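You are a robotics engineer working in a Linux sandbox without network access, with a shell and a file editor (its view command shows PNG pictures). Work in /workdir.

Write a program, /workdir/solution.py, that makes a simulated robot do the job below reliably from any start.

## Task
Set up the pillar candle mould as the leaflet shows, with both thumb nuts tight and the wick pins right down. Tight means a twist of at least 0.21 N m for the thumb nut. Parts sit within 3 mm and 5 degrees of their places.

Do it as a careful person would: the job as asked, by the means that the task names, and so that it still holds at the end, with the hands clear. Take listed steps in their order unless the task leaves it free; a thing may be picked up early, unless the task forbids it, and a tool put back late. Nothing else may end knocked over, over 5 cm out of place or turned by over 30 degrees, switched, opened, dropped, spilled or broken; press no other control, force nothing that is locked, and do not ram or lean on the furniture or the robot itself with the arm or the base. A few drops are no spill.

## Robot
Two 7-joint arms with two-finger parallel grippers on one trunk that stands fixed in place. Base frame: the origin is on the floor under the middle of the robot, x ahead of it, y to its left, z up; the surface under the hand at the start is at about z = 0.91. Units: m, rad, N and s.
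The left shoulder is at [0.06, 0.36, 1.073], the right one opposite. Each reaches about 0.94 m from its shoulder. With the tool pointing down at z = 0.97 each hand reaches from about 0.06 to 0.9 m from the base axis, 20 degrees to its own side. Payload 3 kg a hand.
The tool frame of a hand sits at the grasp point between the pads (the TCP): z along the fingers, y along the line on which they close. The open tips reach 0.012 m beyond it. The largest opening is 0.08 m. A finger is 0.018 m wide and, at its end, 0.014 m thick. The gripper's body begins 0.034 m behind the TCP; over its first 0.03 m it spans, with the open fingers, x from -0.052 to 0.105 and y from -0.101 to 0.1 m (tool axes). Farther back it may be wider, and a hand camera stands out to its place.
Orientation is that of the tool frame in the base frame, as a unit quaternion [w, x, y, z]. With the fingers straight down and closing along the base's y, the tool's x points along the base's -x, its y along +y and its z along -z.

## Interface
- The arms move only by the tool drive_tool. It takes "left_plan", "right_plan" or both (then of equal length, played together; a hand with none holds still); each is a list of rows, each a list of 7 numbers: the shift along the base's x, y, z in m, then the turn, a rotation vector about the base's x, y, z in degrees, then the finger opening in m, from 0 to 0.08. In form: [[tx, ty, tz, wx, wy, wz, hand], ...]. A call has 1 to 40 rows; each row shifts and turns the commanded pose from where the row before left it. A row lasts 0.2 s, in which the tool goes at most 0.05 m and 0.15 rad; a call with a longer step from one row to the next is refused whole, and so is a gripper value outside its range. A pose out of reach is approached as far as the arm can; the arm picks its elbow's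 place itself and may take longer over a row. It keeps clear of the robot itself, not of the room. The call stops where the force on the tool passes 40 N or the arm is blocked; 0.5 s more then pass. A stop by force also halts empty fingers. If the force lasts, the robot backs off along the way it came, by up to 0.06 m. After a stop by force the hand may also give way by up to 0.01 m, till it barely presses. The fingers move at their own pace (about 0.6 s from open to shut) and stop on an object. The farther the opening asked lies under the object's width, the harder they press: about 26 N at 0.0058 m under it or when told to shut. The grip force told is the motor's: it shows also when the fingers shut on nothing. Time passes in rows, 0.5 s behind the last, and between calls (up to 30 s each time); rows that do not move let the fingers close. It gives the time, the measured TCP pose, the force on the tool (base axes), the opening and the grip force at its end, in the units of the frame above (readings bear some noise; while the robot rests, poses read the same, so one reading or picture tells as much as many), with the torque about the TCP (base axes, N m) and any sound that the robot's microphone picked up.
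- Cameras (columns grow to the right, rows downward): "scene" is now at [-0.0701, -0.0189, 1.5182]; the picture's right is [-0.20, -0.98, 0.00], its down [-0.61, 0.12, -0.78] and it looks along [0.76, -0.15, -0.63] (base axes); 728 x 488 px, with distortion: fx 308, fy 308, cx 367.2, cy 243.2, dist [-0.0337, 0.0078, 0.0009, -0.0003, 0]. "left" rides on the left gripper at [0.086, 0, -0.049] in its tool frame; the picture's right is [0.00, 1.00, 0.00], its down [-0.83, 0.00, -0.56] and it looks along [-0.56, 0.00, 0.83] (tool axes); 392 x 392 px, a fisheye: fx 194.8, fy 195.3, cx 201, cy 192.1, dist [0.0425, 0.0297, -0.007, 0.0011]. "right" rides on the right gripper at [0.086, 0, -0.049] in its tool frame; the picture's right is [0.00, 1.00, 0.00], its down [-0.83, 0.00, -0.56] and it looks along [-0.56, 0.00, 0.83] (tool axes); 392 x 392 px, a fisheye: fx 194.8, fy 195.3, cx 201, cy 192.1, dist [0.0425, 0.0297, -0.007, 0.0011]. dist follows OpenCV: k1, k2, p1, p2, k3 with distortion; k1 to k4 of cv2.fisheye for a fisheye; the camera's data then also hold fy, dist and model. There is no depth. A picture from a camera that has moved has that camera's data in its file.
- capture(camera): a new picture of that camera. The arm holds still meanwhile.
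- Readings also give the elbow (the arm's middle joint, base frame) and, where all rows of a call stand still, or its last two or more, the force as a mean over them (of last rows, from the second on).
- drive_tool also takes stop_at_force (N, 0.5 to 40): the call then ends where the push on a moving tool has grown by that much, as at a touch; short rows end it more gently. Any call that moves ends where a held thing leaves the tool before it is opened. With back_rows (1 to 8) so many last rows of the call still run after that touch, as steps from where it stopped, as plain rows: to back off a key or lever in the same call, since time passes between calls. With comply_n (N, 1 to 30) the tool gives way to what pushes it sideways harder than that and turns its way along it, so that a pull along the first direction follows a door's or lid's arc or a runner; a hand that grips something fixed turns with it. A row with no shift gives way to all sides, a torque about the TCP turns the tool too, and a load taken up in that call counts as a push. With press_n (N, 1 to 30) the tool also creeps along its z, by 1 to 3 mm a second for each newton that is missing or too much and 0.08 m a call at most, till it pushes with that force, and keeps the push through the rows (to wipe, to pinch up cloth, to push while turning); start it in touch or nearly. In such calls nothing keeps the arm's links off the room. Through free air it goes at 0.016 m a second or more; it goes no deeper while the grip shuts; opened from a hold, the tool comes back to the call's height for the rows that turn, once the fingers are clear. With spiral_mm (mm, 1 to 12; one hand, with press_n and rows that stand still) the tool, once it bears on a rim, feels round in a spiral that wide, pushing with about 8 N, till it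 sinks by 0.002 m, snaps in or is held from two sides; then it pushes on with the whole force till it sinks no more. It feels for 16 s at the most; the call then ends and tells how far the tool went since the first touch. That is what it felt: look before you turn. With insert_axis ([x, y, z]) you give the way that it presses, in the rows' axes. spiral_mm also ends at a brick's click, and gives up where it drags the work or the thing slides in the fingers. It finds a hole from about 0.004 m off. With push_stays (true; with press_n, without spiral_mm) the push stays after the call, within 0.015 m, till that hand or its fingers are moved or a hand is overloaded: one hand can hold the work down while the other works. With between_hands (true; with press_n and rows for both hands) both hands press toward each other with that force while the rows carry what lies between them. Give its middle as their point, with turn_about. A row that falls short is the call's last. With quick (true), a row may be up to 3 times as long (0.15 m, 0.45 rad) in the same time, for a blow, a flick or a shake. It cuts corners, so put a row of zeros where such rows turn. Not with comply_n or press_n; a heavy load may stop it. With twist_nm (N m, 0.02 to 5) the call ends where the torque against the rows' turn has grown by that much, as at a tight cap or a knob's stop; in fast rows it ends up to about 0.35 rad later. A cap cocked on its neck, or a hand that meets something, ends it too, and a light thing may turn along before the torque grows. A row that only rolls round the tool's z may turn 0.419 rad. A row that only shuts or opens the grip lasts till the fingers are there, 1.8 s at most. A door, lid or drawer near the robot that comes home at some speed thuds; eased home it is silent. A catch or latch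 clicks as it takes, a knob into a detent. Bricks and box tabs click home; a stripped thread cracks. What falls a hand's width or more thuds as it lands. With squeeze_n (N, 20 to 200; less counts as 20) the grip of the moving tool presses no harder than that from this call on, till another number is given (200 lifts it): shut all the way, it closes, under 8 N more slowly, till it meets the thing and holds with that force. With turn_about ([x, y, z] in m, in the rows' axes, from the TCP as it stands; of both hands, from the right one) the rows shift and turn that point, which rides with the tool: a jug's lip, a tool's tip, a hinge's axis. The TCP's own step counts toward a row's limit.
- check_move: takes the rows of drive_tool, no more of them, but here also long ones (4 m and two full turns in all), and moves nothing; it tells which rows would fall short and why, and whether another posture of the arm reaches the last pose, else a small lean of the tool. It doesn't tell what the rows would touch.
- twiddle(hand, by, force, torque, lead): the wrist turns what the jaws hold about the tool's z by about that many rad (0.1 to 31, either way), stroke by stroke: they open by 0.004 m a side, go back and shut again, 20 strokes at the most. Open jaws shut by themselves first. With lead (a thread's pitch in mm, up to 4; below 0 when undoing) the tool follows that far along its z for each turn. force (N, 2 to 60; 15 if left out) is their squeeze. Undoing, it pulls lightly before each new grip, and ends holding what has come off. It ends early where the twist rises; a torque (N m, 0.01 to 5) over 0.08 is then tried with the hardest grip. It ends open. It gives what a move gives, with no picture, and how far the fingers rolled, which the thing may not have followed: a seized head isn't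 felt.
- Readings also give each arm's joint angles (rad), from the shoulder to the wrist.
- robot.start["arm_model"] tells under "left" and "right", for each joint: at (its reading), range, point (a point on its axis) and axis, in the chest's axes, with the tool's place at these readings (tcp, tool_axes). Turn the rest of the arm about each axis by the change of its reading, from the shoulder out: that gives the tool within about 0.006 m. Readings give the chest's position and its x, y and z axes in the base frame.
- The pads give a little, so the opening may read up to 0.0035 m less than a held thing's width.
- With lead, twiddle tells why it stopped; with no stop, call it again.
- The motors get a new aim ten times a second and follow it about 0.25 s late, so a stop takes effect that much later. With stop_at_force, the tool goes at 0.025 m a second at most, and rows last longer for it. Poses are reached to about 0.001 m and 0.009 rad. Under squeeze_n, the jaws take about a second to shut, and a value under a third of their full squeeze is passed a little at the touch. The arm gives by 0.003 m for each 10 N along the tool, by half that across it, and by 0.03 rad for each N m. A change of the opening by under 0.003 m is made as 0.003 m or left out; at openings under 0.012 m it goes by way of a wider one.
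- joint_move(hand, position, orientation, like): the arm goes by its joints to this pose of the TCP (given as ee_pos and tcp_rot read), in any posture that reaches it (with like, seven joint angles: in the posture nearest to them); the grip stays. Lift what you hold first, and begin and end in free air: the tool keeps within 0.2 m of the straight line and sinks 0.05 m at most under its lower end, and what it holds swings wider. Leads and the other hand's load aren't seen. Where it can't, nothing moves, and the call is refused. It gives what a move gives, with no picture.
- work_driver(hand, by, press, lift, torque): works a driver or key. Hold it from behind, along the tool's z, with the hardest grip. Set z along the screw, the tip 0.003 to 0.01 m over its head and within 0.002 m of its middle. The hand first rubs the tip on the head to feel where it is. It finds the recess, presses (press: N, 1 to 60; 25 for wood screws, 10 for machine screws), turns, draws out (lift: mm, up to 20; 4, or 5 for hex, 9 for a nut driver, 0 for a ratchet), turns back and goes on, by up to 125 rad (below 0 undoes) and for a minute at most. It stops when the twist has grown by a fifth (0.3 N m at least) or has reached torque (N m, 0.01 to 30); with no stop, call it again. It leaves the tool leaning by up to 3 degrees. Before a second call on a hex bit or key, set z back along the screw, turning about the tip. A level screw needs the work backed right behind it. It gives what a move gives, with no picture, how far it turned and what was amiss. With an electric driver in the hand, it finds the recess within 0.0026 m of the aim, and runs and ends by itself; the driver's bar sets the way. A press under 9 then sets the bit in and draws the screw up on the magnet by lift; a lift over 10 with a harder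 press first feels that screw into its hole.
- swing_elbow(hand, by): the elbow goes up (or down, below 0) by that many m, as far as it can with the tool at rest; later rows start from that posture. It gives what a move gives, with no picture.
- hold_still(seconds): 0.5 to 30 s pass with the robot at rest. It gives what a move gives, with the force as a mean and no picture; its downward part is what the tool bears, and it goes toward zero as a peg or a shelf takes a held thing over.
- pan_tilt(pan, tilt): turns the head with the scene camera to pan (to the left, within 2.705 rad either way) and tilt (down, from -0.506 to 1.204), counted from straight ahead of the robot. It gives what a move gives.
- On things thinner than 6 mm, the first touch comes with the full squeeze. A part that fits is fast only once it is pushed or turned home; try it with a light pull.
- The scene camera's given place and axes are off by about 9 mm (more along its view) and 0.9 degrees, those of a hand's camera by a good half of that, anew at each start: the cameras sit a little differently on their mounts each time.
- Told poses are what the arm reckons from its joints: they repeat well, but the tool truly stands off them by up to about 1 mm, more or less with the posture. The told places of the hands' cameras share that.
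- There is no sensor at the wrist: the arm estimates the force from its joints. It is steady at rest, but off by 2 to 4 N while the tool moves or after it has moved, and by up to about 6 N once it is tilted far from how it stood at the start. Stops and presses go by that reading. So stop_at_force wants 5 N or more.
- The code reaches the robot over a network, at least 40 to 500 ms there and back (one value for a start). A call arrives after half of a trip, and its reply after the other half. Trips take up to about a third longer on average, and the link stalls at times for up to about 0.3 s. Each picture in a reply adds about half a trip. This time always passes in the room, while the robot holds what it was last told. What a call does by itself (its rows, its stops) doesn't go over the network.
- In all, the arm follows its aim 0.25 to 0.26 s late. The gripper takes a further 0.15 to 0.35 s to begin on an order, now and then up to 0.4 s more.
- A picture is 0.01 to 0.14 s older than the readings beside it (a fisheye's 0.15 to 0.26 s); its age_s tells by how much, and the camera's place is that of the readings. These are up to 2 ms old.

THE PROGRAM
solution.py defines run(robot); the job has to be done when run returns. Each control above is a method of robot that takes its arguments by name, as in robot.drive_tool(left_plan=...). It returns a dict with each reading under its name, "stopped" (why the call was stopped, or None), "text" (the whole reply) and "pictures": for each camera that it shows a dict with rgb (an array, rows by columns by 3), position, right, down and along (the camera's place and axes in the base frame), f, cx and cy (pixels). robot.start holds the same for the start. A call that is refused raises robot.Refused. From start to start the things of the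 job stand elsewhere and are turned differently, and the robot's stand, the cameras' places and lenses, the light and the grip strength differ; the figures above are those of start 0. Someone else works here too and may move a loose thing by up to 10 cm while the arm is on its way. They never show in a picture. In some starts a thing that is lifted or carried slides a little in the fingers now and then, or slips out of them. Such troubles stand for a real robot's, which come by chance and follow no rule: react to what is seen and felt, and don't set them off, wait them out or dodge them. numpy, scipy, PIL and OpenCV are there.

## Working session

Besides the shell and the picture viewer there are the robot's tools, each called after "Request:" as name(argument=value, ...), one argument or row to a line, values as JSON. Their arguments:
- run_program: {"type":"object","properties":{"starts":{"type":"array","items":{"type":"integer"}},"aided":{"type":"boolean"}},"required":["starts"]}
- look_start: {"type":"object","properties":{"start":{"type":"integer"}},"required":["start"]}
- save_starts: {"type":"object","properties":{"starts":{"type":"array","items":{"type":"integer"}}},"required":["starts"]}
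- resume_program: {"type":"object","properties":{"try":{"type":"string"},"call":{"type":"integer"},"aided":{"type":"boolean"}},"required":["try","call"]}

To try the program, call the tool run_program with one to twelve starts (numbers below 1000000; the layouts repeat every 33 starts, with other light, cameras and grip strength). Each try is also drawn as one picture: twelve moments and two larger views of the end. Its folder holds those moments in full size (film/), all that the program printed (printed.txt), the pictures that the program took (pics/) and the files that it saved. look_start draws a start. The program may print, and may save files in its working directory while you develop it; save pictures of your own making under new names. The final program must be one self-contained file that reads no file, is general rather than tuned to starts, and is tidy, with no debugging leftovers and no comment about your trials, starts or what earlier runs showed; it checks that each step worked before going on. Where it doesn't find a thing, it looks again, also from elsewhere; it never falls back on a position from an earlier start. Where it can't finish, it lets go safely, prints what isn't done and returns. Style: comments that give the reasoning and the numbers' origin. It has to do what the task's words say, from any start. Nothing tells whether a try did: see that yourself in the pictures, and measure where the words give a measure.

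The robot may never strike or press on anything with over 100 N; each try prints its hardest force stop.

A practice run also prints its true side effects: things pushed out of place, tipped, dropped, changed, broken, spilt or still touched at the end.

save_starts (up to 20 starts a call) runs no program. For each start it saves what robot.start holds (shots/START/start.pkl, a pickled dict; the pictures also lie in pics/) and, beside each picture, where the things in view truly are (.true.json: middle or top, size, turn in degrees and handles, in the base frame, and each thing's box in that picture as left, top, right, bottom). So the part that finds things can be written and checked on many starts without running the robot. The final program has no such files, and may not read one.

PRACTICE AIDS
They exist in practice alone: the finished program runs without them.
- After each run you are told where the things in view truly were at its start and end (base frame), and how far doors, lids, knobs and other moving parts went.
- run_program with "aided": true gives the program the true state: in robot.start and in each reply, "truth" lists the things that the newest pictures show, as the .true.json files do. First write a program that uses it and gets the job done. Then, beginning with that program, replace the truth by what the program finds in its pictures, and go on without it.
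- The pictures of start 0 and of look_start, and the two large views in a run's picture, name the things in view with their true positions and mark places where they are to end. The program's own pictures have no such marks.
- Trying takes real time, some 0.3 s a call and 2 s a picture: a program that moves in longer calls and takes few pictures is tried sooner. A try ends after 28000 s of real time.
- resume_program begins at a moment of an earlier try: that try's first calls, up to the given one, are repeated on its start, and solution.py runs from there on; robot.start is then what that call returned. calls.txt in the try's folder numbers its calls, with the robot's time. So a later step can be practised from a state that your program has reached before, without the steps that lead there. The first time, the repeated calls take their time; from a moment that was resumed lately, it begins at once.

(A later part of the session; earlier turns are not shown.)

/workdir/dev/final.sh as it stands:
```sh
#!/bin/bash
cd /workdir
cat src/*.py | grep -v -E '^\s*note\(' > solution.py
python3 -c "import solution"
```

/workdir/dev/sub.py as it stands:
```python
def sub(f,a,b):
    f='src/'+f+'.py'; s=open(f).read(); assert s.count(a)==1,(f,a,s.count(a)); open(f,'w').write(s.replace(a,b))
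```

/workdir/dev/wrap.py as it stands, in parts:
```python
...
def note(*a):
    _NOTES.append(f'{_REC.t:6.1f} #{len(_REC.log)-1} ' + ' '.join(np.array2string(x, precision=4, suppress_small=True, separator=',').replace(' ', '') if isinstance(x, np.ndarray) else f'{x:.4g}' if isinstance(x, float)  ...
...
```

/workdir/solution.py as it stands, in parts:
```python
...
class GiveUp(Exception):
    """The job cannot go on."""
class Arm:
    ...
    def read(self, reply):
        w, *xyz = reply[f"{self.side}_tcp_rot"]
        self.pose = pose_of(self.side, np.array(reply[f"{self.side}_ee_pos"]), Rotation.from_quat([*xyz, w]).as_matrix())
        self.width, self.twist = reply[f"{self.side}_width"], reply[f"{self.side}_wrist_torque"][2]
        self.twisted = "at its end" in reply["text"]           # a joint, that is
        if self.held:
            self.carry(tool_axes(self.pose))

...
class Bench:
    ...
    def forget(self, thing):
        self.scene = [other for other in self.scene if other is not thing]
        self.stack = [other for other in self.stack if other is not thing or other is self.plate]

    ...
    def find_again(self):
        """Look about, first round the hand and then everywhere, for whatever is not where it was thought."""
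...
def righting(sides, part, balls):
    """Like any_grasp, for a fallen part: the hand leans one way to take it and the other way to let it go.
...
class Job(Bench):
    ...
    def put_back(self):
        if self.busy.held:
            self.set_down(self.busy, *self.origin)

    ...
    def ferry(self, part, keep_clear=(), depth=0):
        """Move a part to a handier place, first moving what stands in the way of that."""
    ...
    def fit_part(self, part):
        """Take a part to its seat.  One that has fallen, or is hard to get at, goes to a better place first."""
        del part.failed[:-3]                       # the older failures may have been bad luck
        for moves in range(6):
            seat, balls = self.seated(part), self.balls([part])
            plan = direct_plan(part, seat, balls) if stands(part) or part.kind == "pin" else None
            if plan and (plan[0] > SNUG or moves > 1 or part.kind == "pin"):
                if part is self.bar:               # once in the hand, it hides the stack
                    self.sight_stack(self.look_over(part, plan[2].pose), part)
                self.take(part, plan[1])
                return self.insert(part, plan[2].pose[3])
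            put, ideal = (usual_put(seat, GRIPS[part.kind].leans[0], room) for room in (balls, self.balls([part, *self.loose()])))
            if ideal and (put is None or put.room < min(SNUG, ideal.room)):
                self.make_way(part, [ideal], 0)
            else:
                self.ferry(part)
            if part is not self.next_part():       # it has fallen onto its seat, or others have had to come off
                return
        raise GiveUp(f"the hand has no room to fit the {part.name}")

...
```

Request:
run_program(
  starts=[309,231],
  aided=true,
)

```text
start 309: the program ran to its end; ended at 269 s after 188 calls; force stops 0; side effects: none; picture: runs/061_start309/film.png
truly, at the start (base frame, m): mould plate middle [0.749, -0.144, 0.978], turned 90.0 degrees; red silicone cone middle [0.646, -0.075, 0.922], turned 172.0 degrees; narrow mould tube middle [0.774, 0.032, 0.95], turned 76.0 degrees; yellow silicone cone middle [0.642, -0.164, 0.922], turned -48.0 degrees; medium mould tube middle [0.498, 0.027, 0.95], turned 28.0 degrees; blue silicone cone middle [0.601, 0.038, 0.922], turned -115.0 degrees; wide mould tube middle [0.669, 0.138, 0.95], turned 31.0 degrees; clamp bar middle [0.556, -0.182, 0.916], turned -86.0 degrees; wick pin middle [0.69, -0.383, 0.977], turned 20.0 degrees; wick pin middle [0.707, -0.429, 0.977], turned 20.0 degrees; wick pin middle [0.721, -0.469, 0.977], turned 20.0 degrees; thumb nut middle [0.627, -0.244, 0.917], turned -21.0 degrees; thumb nut middle [0.658, -0.54, 0.917], turned 157.0 degrees; pin holder middle [0.706, -0.428, 0.932], turned -70.0 degrees
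truly, at the end (base frame, m): mould plate middle [0.749, -0.144, 0.978], turned 90.0 degrees; red silicone cone middle [0.646, -0.075, 0.922], turned 172.0 degrees; narrow mould tube middle [0.774, 0.032, 0.95], turned 76.0 degrees; yellow silicone cone middle [0.642, -0.164, 0.922], turned -48.0 degrees; medium mould tube middle [0.498, 0.027, 0.95], turned 28.0 degrees; blue silicone cone middle [0.601, 0.038, 0.922], turned -115.0 degrees; wide mould tube middle [0.669, 0.138, 0.95], turned 31.0 degrees; clamp bar middle [0.556, -0.182, 0.916], turned -86.0 degrees; wick pin middle [0.69, -0.383, 0.977], turned 20.0 degrees; wick pin middle [0.707, -0.429, 0.977], turned 20.0 degrees; wick pin middle [0.721, -0.469, 0.977], turned 20.0 degrees; thumb nut middle [0.627, -0.244, 0.917], turned -21.0 degrees; thumb nut middle [0.658, -0.54, 0.917], turned 157.0 degrees
348/j3=0.2/s0/0mm 304/j3=0.1/s0/0mm 429/j3=-0.5/s4/1mm
412/j3=-0.4/s1/0mm 338/j3=-0.4/s0/0mm 430/j3=-0.4/s5/1mm
404/j3=-0.3/s1/0mm 301/j3=-0.2/s0/0mm 391/j3=-0.2/s0/0mm
364/j3=0.1/s0/0mm 323/j3=0.1/s0/0mm 382/j3=-0.2/s0/0mm
358/j3=0.2/s0/0mm 302/j3=0.3/s0/0mm 351/j3=0.2/s0/0mm
336/j3=0.5/s0/0mm 330/j3=0.5/s0/0mm 330/j3=0.4/s0/0mm
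324/j3=0.8/s0/0mm 332/j3=0.8/s0/0mm 325/j3=0.4/s0/0mm
333/j3=0.7/s0/0mm 361/j3=0.3/s1/1mm 350/j3=0.1/s0/0mm

start 231: the program ran to its end; ended at 224 s after 179 calls; force stops 0; side effects: none; picture: runs/061_start231/film.png
truly, at the start (base frame, m): mould plate middle [0.707, -0.177, 0.978], turned -96.0 degrees; red silicone cone middle [0.725, 0.17, 0.922], turned 115.0 degrees; narrow mould tube middle [0.634, 0.141, 0.95], turned 48.0 degrees; yellow silicone cone middle [0.754, 0.007, 0.922], turned 139.0 degrees; medium mould tube middle [0.842, 0.121, 0.95], turned 163.0 degrees; blue silicone cone middle [0.509, -0.082, 0.922], turned -25.0 degrees; wide mould tube middle [0.629, 0.037, 0.95], turned 69.0 degrees; clamp bar middle [0.499, -0.267, 0.916], turned -90.0 degrees; wick pin middle [0.715, -0.397, 0.977], turned 14.0 degrees; wick pin middle [0.727, -0.445, 0.977], turned 14.0 degrees; wick pin middle [0.737, -0.486, 0.977], turned 14.0 degrees; thumb nut middle [0.605, -0.255, 0.917], turned 113.0 degrees; thumb nut middle [0.578, -0.441, 0.917], turned 129.0 degrees; pin holder middle [0.726, -0.443, 0.932], turned -76.0 degrees
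truly, at the end (base frame, m): mould plate middle [0.707, -0.177, 0.978], turned -96.0 degrees; red silicone cone middle [0.725, 0.17, 0.922], turned 115.0 degrees; narrow mould tube middle [0.634, 0.141, 0.95], turned 48.0 degrees; yellow silicone cone middle [0.754, 0.007, 0.922], turned 139.0 degrees; medium mould tube middle [0.842, 0.121, 0.95], turned 163.0 degrees; blue silicone cone middle [0.509, -0.082, 0.922], turned -25.0 degrees; wide mould tube middle [0.629, 0.037, 0.95], turned 69.0 degrees; clamp bar middle [0.499, -0.267, 0.916], turned -90.0 degrees; wick pin middle [0.715, -0.397, 0.977], turned 14.0 degrees; wick pin middle [0.727, -0.445, 0.977], turned 14.0 degrees; wick pin middle [0.737, -0.486, 0.977], turned 14.0 degrees; thumb nut middle [0.605, -0.255, 0.917], turned 113.0 degrees; thumb nut middle [0.578, -0.441, 0.917], turned 129.0 degrees
354/j3=0.6/s1/0mm 312/j3=0.5/s0/0mm 387/j3=-0.2/s0/0mm
354/j3=0.0/s0/0mm 328/j3=-0.0/s0/0mm 390/j3=-0.2/s0/0mm
353/j3=0.0/s0/0mm 308/j3=0.1/s0/0mm 358/j3=0.1/s0/0mm
344/j3=0.5/s0/0mm 310/j3=0.5/s0/0mm 335/j3=0.4/s0/0mm
355/j3=0.6/s0/0mm 369/j3=0.7/s4/1mm 311/j3=0.5/s0/0mm
323/j3=1.0/s0/0mm 314/j3=0.9/s0/0mm 291/j3=0.6/s0/0mm
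333/j3=1.3/s0/0mm 356/j3=0.7/s1/1mm 316/j3=0.5/s0/0mm
377/j3=0.1/s1/0mm 307/j3=0.0/s0/0mm 369/j3=-0.1/s0/0mm
```

```bash
cd /workdir && cp bak/final_057.py solution.py
```

```text
(no output)
```

```bash
cd /workdir && export OMP_NUM_THREADS=1 && grep -H tilts runs/*/printed.txt | cut -c1-100 | tail -20; cat > dev/x6.py <<'EOF'

_td, _ag, _survey = turned_down, any_grasp, Job.survey
def _flip_survey(s):
    global turned_down, any_grasp
    _survey(s); part = s.cones[2]; goals = [93, 90, 93, 90, 93, 90]; out = []
    any_grasp = lambda part, balls: righting(['right'], part, balls) or _ag(part, balls)
    for k in range(13):
        if not goals: break
        down = part.tilt > 145; goal = goals.pop(0) if down else 90 if part.tilt < 25 else 180
        turned_down = lambda part, hold, g: _td(part, hold, goal)
        n = len(_NOTES)
        try: s.ferry(part)
        except Mishap as m:
            note('MISHAP', m); s.forget(m.lost); s.put_back(); s.find_again(); out.append('mishap'); continue
        if down: out.append((goal, [l.split()[-2] for l in _NOTES[n:] if 'set down' in l], round(part.tilt)))
    print(out)
    raise GiveUp('practice over')
Job.survey = _flip_survey
EOF
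cat src/*.py dev/wrap.py dev/x6.py > solution.py; python3 -c "import solution"
```

```text
runs/043_start1/printed.txt:wide cone tilts [180, 90, 0]
runs/043_start1/printed.txt:nut tilts [180, 90, 0]
runs/043_start2/printed.txt:narrow cone tilts [90, 0]
runs/043_start2/printed.txt:nut tilts [180, 90, 0]
runs/043_start3/printed.txt:wide cone tilts [180, 180, 180, 180, 90, 0]
runs/043_start3/printed.txt:nut tilts [180, 90, 0]
runs/043_start4/printed.txt:wide cone tilts [180, 90, 0]
runs/043_start4/printed.txt:nut tilts [180, 180, 0]
runs/043_start5/printed.txt:wide cone tilts [180, 90, 0]
runs/043_start5/printed.txt:nut tilts [180, 90, 0]
runs/043_start6/printed.txt:narrow cone tilts [120, 0]
runs/053_start104/printed.txt:wide cone tilts [180, 90, 0]
runs/053_start104/printed.txt:nut tilts [180, 90, 0]
runs/053_start110/printed.txt:wide cone tilts [180, 90, 0]
runs/053_start110/printed.txt:nut tilts [180, 90, 0]
runs/053_start112/printed.txt:wide cone tilts [180, 180, 90, 0]
runs/053_start112/printed.txt:nut tilts [90, 0]
runs/053_start292/printed.txt:wide cone tilts [180, 90, 0]
runs/053_start292/printed.txt:nut tilts [180, 90, 0]
```

Request:
run_program(
  starts=[309,231],
  aided=true,
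)

```text
start 309: the program ran to its end; ended at 581 s after 225 calls; force stops 0; side effects: none; picture: runs/062_start309/film.png
truly, at the start (base frame, m): mould plate middle [0.749, -0.144, 0.978], turned 90.0 degrees; red silicone cone middle [0.646, -0.075, 0.922], turned 172.0 degrees; narrow mould tube middle [0.774, 0.032, 0.95], turned 76.0 degrees; yellow silicone cone middle [0.642, -0.164, 0.922], turned -48.0 degrees; medium mould tube middle [0.498, 0.027, 0.95], turned 28.0 degrees; blue silicone cone middle [0.601, 0.038, 0.922], turned -115.0 degrees; wide mould tube middle [0.669, 0.138, 0.95], turned 31.0 degrees; clamp bar middle [0.556, -0.182, 0.916], turned -86.0 degrees; wick pin middle [0.69, -0.383, 0.977], turned 20.0 degrees; wick pin middle [0.707, -0.429, 0.977], turned 20.0 degrees; wick pin middle [0.721, -0.469, 0.977], turned 20.0 degrees; thumb nut middle [0.627, -0.244, 0.917], turned -21.0 degrees; thumb nut middle [0.658, -0.54, 0.917], turned 157.0 degrees; pin holder middle [0.706, -0.428, 0.932], turned -70.0 degrees
truly, at the end (base frame, m): mould plate middle [0.749, -0.144, 0.978], turned 90.0 degrees; red silicone cone middle [0.646, -0.075, 0.922], turned 172.0 degrees; narrow mould tube middle [0.774, 0.032, 0.95], turned 76.0 degrees; yellow silicone cone middle [0.642, -0.164, 0.922], turned -48.0 degrees; medium mould tube middle [0.543, -0.4, 0.935], turned -30.0 degrees; blue silicone cone middle [0.555, 0.113, 0.939], turned -150.0 degrees; wide mould tube middle [0.669, 0.138, 0.95], turned 31.0 degrees; clamp bar middle [0.556, -0.182, 0.916], turned -86.0 degrees; wick pin middle [0.69, -0.383, 0.977], turned 20.0 degrees; wick pin middle [0.707, -0.429, 0.977], turned 20.0 degrees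; wick pin middle [0.721, -0.469, 0.977], turned 20.0 degrees; thumb nut middle [0.627, -0.244, 0.917], turned -21.0 degrees; thumb nut middle [0.658, -0.54, 0.917], turned 157.0 degrees
Stopping: there is no room to set the wide tube down.
Not done: narrow cone, medium cone, wide cone, narrow tube, medium tube, wide tube, bar, nut, nut, pin, pin, pin, tightening the nuts

start 231: the program ran to its end; ended at 965 s after 430 calls; force stops 0; side effects: none; picture: runs/062_start231/film.png
truly, at the start (base frame, m): mould plate middle [0.707, -0.177, 0.978], turned -96.0 degrees; red silicone cone middle [0.725, 0.17, 0.922], turned 115.0 degrees; narrow mould tube middle [0.634, 0.141, 0.95], turned 48.0 degrees; yellow silicone cone middle [0.754, 0.007, 0.922], turned 139.0 degrees; medium mould tube middle [0.842, 0.121, 0.95], turned 163.0 degrees; blue silicone cone middle [0.509, -0.082, 0.922], turned -25.0 degrees; wide mould tube middle [0.629, 0.037, 0.95], turned 69.0 degrees; clamp bar middle [0.499, -0.267, 0.916], turned -90.0 degrees; wick pin middle [0.715, -0.397, 0.977], turned 14.0 degrees; wick pin middle [0.727, -0.445, 0.977], turned 14.0 degrees; wick pin middle [0.737, -0.486, 0.977], turned 14.0 degrees; thumb nut middle [0.605, -0.255, 0.917], turned 113.0 degrees; thumb nut middle [0.578, -0.441, 0.917], turned 129.0 degrees; pin holder middle [0.726, -0.443, 0.932], turned -76.0 degrees
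truly, at the end (base frame, m): mould plate middle [0.707, -0.177, 0.978], turned -96.0 degrees; red silicone cone middle [0.725, 0.17, 0.922], turned 115.0 degrees; narrow mould tube middle [0.634, 0.141, 0.95], turned 48.0 degrees; yellow silicone cone middle [0.754, 0.007, 0.922], turned 139.0 degrees; medium mould tube middle [0.842, 0.121, 0.95], turned 163.0 degrees; blue silicone cone middle [0.542, -0.062, 0.939], turned 180.0 degrees; wide mould tube middle [0.629, 0.037, 0.95], turned 69.0 degrees; clamp bar middle [0.499, -0.267, 0.916], turned -90.0 degrees; wick pin middle [0.715, -0.397, 0.977], turned 14.0 degrees; wick pin middle [0.727, -0.445, 0.977], turned 14.0 degrees; wick pin middle [0.737, -0.486, 0.977], turned 14.0 degrees; thumb nut middle [0.605, -0.255, 0.917], turned 113.0 degrees; thumb nut middle [0.578, -0.441, 0.917], turned 129.0 degrees
truly, parts that move: sink unit cupboard door turns from 0 (shut) to 94 (open) degrees: 0 at the start, 0 to 0 on the way, 0 at the end
[(93, ['92.5'], 180), (90, ['90'], 180), (93, ['92.5'], 90), (90, ['90'], 90), (93, ['92.5'], 90), (90, ['90'], 90)]
Stopping: practice over.
Not done: narrow cone, medium cone, wide cone, narrow tube, medium tube, wide tube, bar, nut, nut, pin, pin, pin, tightening the nuts
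```

```bash
cd /workdir && cp bak/final_057.py solution.py
```

```text
(no output)
```

```bash
cd /workdir && cmp solution.py bak/final_057.py && echo "solution.py is the clean build"; grep -E "FERRY|set down|hold|grip|closer" runs/062_start231/notes.txt | cut -c1-170; echo; grep -E "FERRY|MISHAP" runs/062_start309/notes.txt | cut -c1-170
```

```text
solution.py is the clean build
  32.6 #19 identify holder 0.91/338t0* 0.28/476t0 0.26/280t0 0.00/0t0
  59.3 #27 FERRY wide cone right [0.5084,-0.079,0.9318,104.767,50.,0.] 0.007439 to [0.5216,-0.0603,0.939] 90 150
  80.9 #38 grip wide cone right 0.007439 [104.767,50.,0.] 0.0556
  80.9 #39 hold [-12.7468,0.3976,18.6703] 1 43
  95.0 #45 set down wide cone [0.5216,-0.0603,0.939] 90 0.0002578
 147.6 #68 closer wide cone 1 304 [0.5662,-0.08,0.9266] 180
 147.6 #68 FERRY wide cone right [0.5622,-0.0777,0.9305,149.9453,50.,0.] 0.006087 to [0.5536,-0.0837,0.9394] 92.5 210
 171.6 #78 grip wide cone right 0.006087 [149.9453,50.,0.] 0.0572
 171.6 #79 hold [5.4558,-0.0105,1.3435] 1 31
 186.1 #85 set down wide cone [0.5536,-0.0837,0.9394] 92.5 0.0003737
 238.3 #108 closer wide cone 0.9901 303 [0.5192,-0.0974,0.9266] 180
 238.3 #108 FERRY wide cone right [0.5176,-0.0931,0.9305,110.7584,50.,0.] 0.006087 to [0.5376,-0.0837,0.939] 90 210
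 261.3 #118 grip wide cone right 0.006087 [110.7584,50.,0.] 0.0572
 261.3 #119 hold [6.3555,0.0229,1.6637] 1 34
 276.3 #125 set down wide cone [0.5376,-0.0837,0.939] 90 0.0002736
 328.3 #148 closer wide cone 0.9967 303 [0.5027,-0.097,0.9266] 180
 328.3 #148 FERRY wide cone right [0.5023,-0.0924,0.9305,95.7119,50.,0.] 0.006087 to [0.5206,-0.064,0.9394] 92.5 0
 350.4 #158 grip wide cone right 0.006087 [95.7119,50.,0.] 0.0572
 350.4 #159 hold [5.7728,-0.0116,2.0245] 0.9412 34
 365.4 #165 set down wide cone [0.5206,-0.064,0.9394] 92.5 0.0003264
 420.7 #188 closer wide cone 0.9484 368 [0.5258,-0.0667,0.939] 90
 420.7 #188 FERRY wide cone right [0.5223,-0.0667,0.9439,-0.1843,-35.,0.] 0.01 to [0.5437,-0.064,0.9355] 177.5 136.4
 439.8 #198 grip wide cone right 0.01 [-0.4252,-35.,0.] 0.0576
 439.8 #199 hold [4.908,-0.,2.3022] 0.871 31
 456.4 #205 set down wide cone [0.5437,-0.064,0.9355] 177.5 -0.00342
 508.7 #228 closer wide cone 1 301 [0.5444,-0.0635,0.9266] 180
 508.7 #228 FERRY wide cone right [0.5408,-0.0605,0.9305,140.476,50.,0.] 0.006087 to [0.544,-0.0714,0.9389] 90 90
 532.2 #238 grip wide cone right 0.006087 [140.476,50.,0.] 0.0576
 532.2 #239 hold [5.8442,-0.0307,1.5551] 1 34
 546.3 #245 set down wide cone [0.544,-0.0714,0.9389] 90 0.001023
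 599.6 #268 closer wide cone 0.9459 370 [0.547,-0.0641,0.939] 90
 599.6 #268 FERRY wide cone right [0.547,-0.0675,0.9439,90.2288,-35.,0.] 0.01 to [0.5437,-0.064,0.9355] 177.5 136.4
 620.4 #278 grip wide cone right 0.01 [89.7176,-35.,0.] 0.0572
 620.4 #279 hold [4.904,-0.,3.0129] 0.9412 34
 635.0 #285 set down wide cone [0.5437,-0.064,0.9355] 177.5 -0.003
 687.2 #308 closer wide cone 0.9967 301 [0.5444,-0.0635,0.9266] 180
 687.2 #308 FERRY wide cone right [0.5409,-0.0606,0.9305,140.465,50.,0.] 0.006087 to [0.5366,-0.064,0.9395] 92.5 0
 710.5 #318 grip wide cone right 0.006087 [140.465,50.,0.] 0.0568
 710.5 #319 hold [5.4002,-0.0058,1.112] 1 32
 726.4 #325 set down wide cone [0.5366,-0.064,0.9395] 92.5 8.391e-05
 781.5 #348 closer wide cone 0.9565 368 [0.5416,-0.0608,0.939] 90
 781.5 #348 FERRY wide cone right [0.5381,-0.0608,0.9439,0.1976,-35.,0.] 0.01 to [0.5437,-0.064,0.9355] 177.5 140.4
 800.4 #358 grip wide cone right 0.01 [0.2995,-35.,0.] 0.0572
 800.4 #359 hold [5.8484,0.,2.1329] 0.8485 33
 816.9 #365 set down wide cone [0.5437,-0.064,0.9355] 177.5 -0.002167
 869.0 #388 closer wide cone 1 303 [0.5436,-0.0639,0.9266] 180
 869.0 #388 FERRY wide cone right [0.5398,-0.0612,0.9305,144.481,50.,0.] 0.006087 to [0.544,-0.0714,0.939] 90 90
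 892.1 #398 grip wide cone right 0.006087 [144.481,50.,0.] 0.0568
 892.1 #399 hold [5.4026,-0.0171,1.0233] 1 31
 906.5 #405 set down wide cone [0.544,-0.0714,0.939] 90 0.0008606
 959.2 #428 closer wide cone 0.9409 372 [0.5422,-0.0661,0.939] 90

  65.8 #27 FERRY wide cone right [0.6027,0.0359,0.9318,-54.6328,50.,0.] 0.007439 to [0.5563,0.1184,0.939] 90 -60
 166.4 #69 FERRY medium tube right [0.4978,0.0276,0.957,86.5198,-35.,0.] 0.01 to [0.544,-0.44,0.9395] 92.5 90
 184.9 #75 MISHAP the fingers met something beside the medium tube
 206.4 #84 FERRY medium tube right [0.4981,0.0287,0.957,118.5799,-35.,0.] 0.01 to [0.544,-0.44,0.9395] 92.5 90
 223.1 #89 MISHAP the fingers met something beside the medium tube
 243.9 #98 FERRY medium tube right [0.4979,0.0289,0.957,146.608,-35.,0.] 0.01 to [0.544,-0.44,0.9395] 92.5 90
 261.3 #103 MISHAP the fingers met something beside the medium tube
 281.2 #112 FERRY medium tube right [0.4974,0.0289,0.957,18.6368,-35.,0.] 0.01 to [0.544,-0.44,0.9395] 92.5 90
 295.8 #117 MISHAP the fingers met something beside the medium tube
 319.2 #126 FERRY medium tube right [0.498,0.0294,0.957,182.6406,-35.,0.] 0.01 to [0.544,-0.44,0.9395] 92.5 90
 337.6 #131 MISHAP the fingers met something beside the medium tube
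 356.7 #140 FERRY medium tube right [0.4977,0.0293,0.957,-13.3497,-35.,0.] 0.01 to [0.544,-0.44,0.9395] 92.5 90
 370.5 #145 MISHAP the fingers met something beside the medium tube
 394.6 #154 FERRY medium tube right [0.4981,0.0295,0.957,-41.3551,-35.,0.] 0.01 to [0.544,-0.44,0.9395] 92.5 90
 408.4 #159 MISHAP the fingers met something beside the medium tube
 433.0 #168 FERRY medium tube right [0.4983,0.0291,0.957,210.6033,-35.,0.] 0.01 to [0.544,-0.44,0.9395] 92.5 90
 453.1 #174 MISHAP the fingers met something beside the medium tube
 472.2 #183 FERRY medium tube right [0.4922,0.0347,0.9566,134.6239,50.,0.] 0.01 to [0.564,-0.3654,0.9345] 90 60
```

```bash
cd /workdir && python3 - <<'EOF'
exec(open('dev/sub.py').read())
sub('60_job','''        for moves in range(6):
''','''        for moves in range(8):                     # a cone that is upside down takes two, and may tip back
''')
EOF
dev/final.sh && diff bak/final_057.py solution.py; grep -n -E "note\(|traceback|open\(|imwrite" solution.py; rm -rf bak/src_063; cp -r src bak/src_063; cp solution.py bak/final_063.py
```

```text
746a747
>         self.elbow = np.array(reply[f"{self.side}_elbow"])
816a818,834
>     def tuck_elbow(self):
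>         """Swing an elbow that stands out to the left, of the arm's plane and of the shoulder, back up to its top."""
>         offset = self.elbow - SHOULDER[self.side]
>         if offset @ wrist_of(self.side, self.pose, tool_axes(self.pose))[1] > 0.03 and offset[1] > -0.02:
>             self.read(self.robot.swing_elbow(hand=self.side, by=UPPER_ARM / 2))
> 
>     def cross(self, poses, opening=None):
>         """Drive through poses in free air.  As the left hand turns, its elbow wanders out by up to 3 cm
>         a row, and a wall may leave it only 8 cm: that arm goes three rows at a time."""
>         if self.side == "right":
>             return self.follow(poses, opening)
>         for first in range(0, len(poses), 3):
>             self.tuck_elbow()
>             if not self.follow(poses[first:first + 3], opening):
>                 return False
>         return True
> 
839c857
<         if up and not self.follow(up + up[-1:]):
---
>         if up and not self.cross(up + up[-1:]):
842c860
<         self.follow(leg(route, 0.04) + route[-1:] * 2 + down + [pose] * 2, opening)
---
>         self.cross(leg(route, 0.04) + route[-1:] * 2 + down + [pose] * 2, opening)
1622c1640
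<         for moves in range(6):
---
>         for moves in range(8):                     # a cone that is upside down takes two, and may tip back
```

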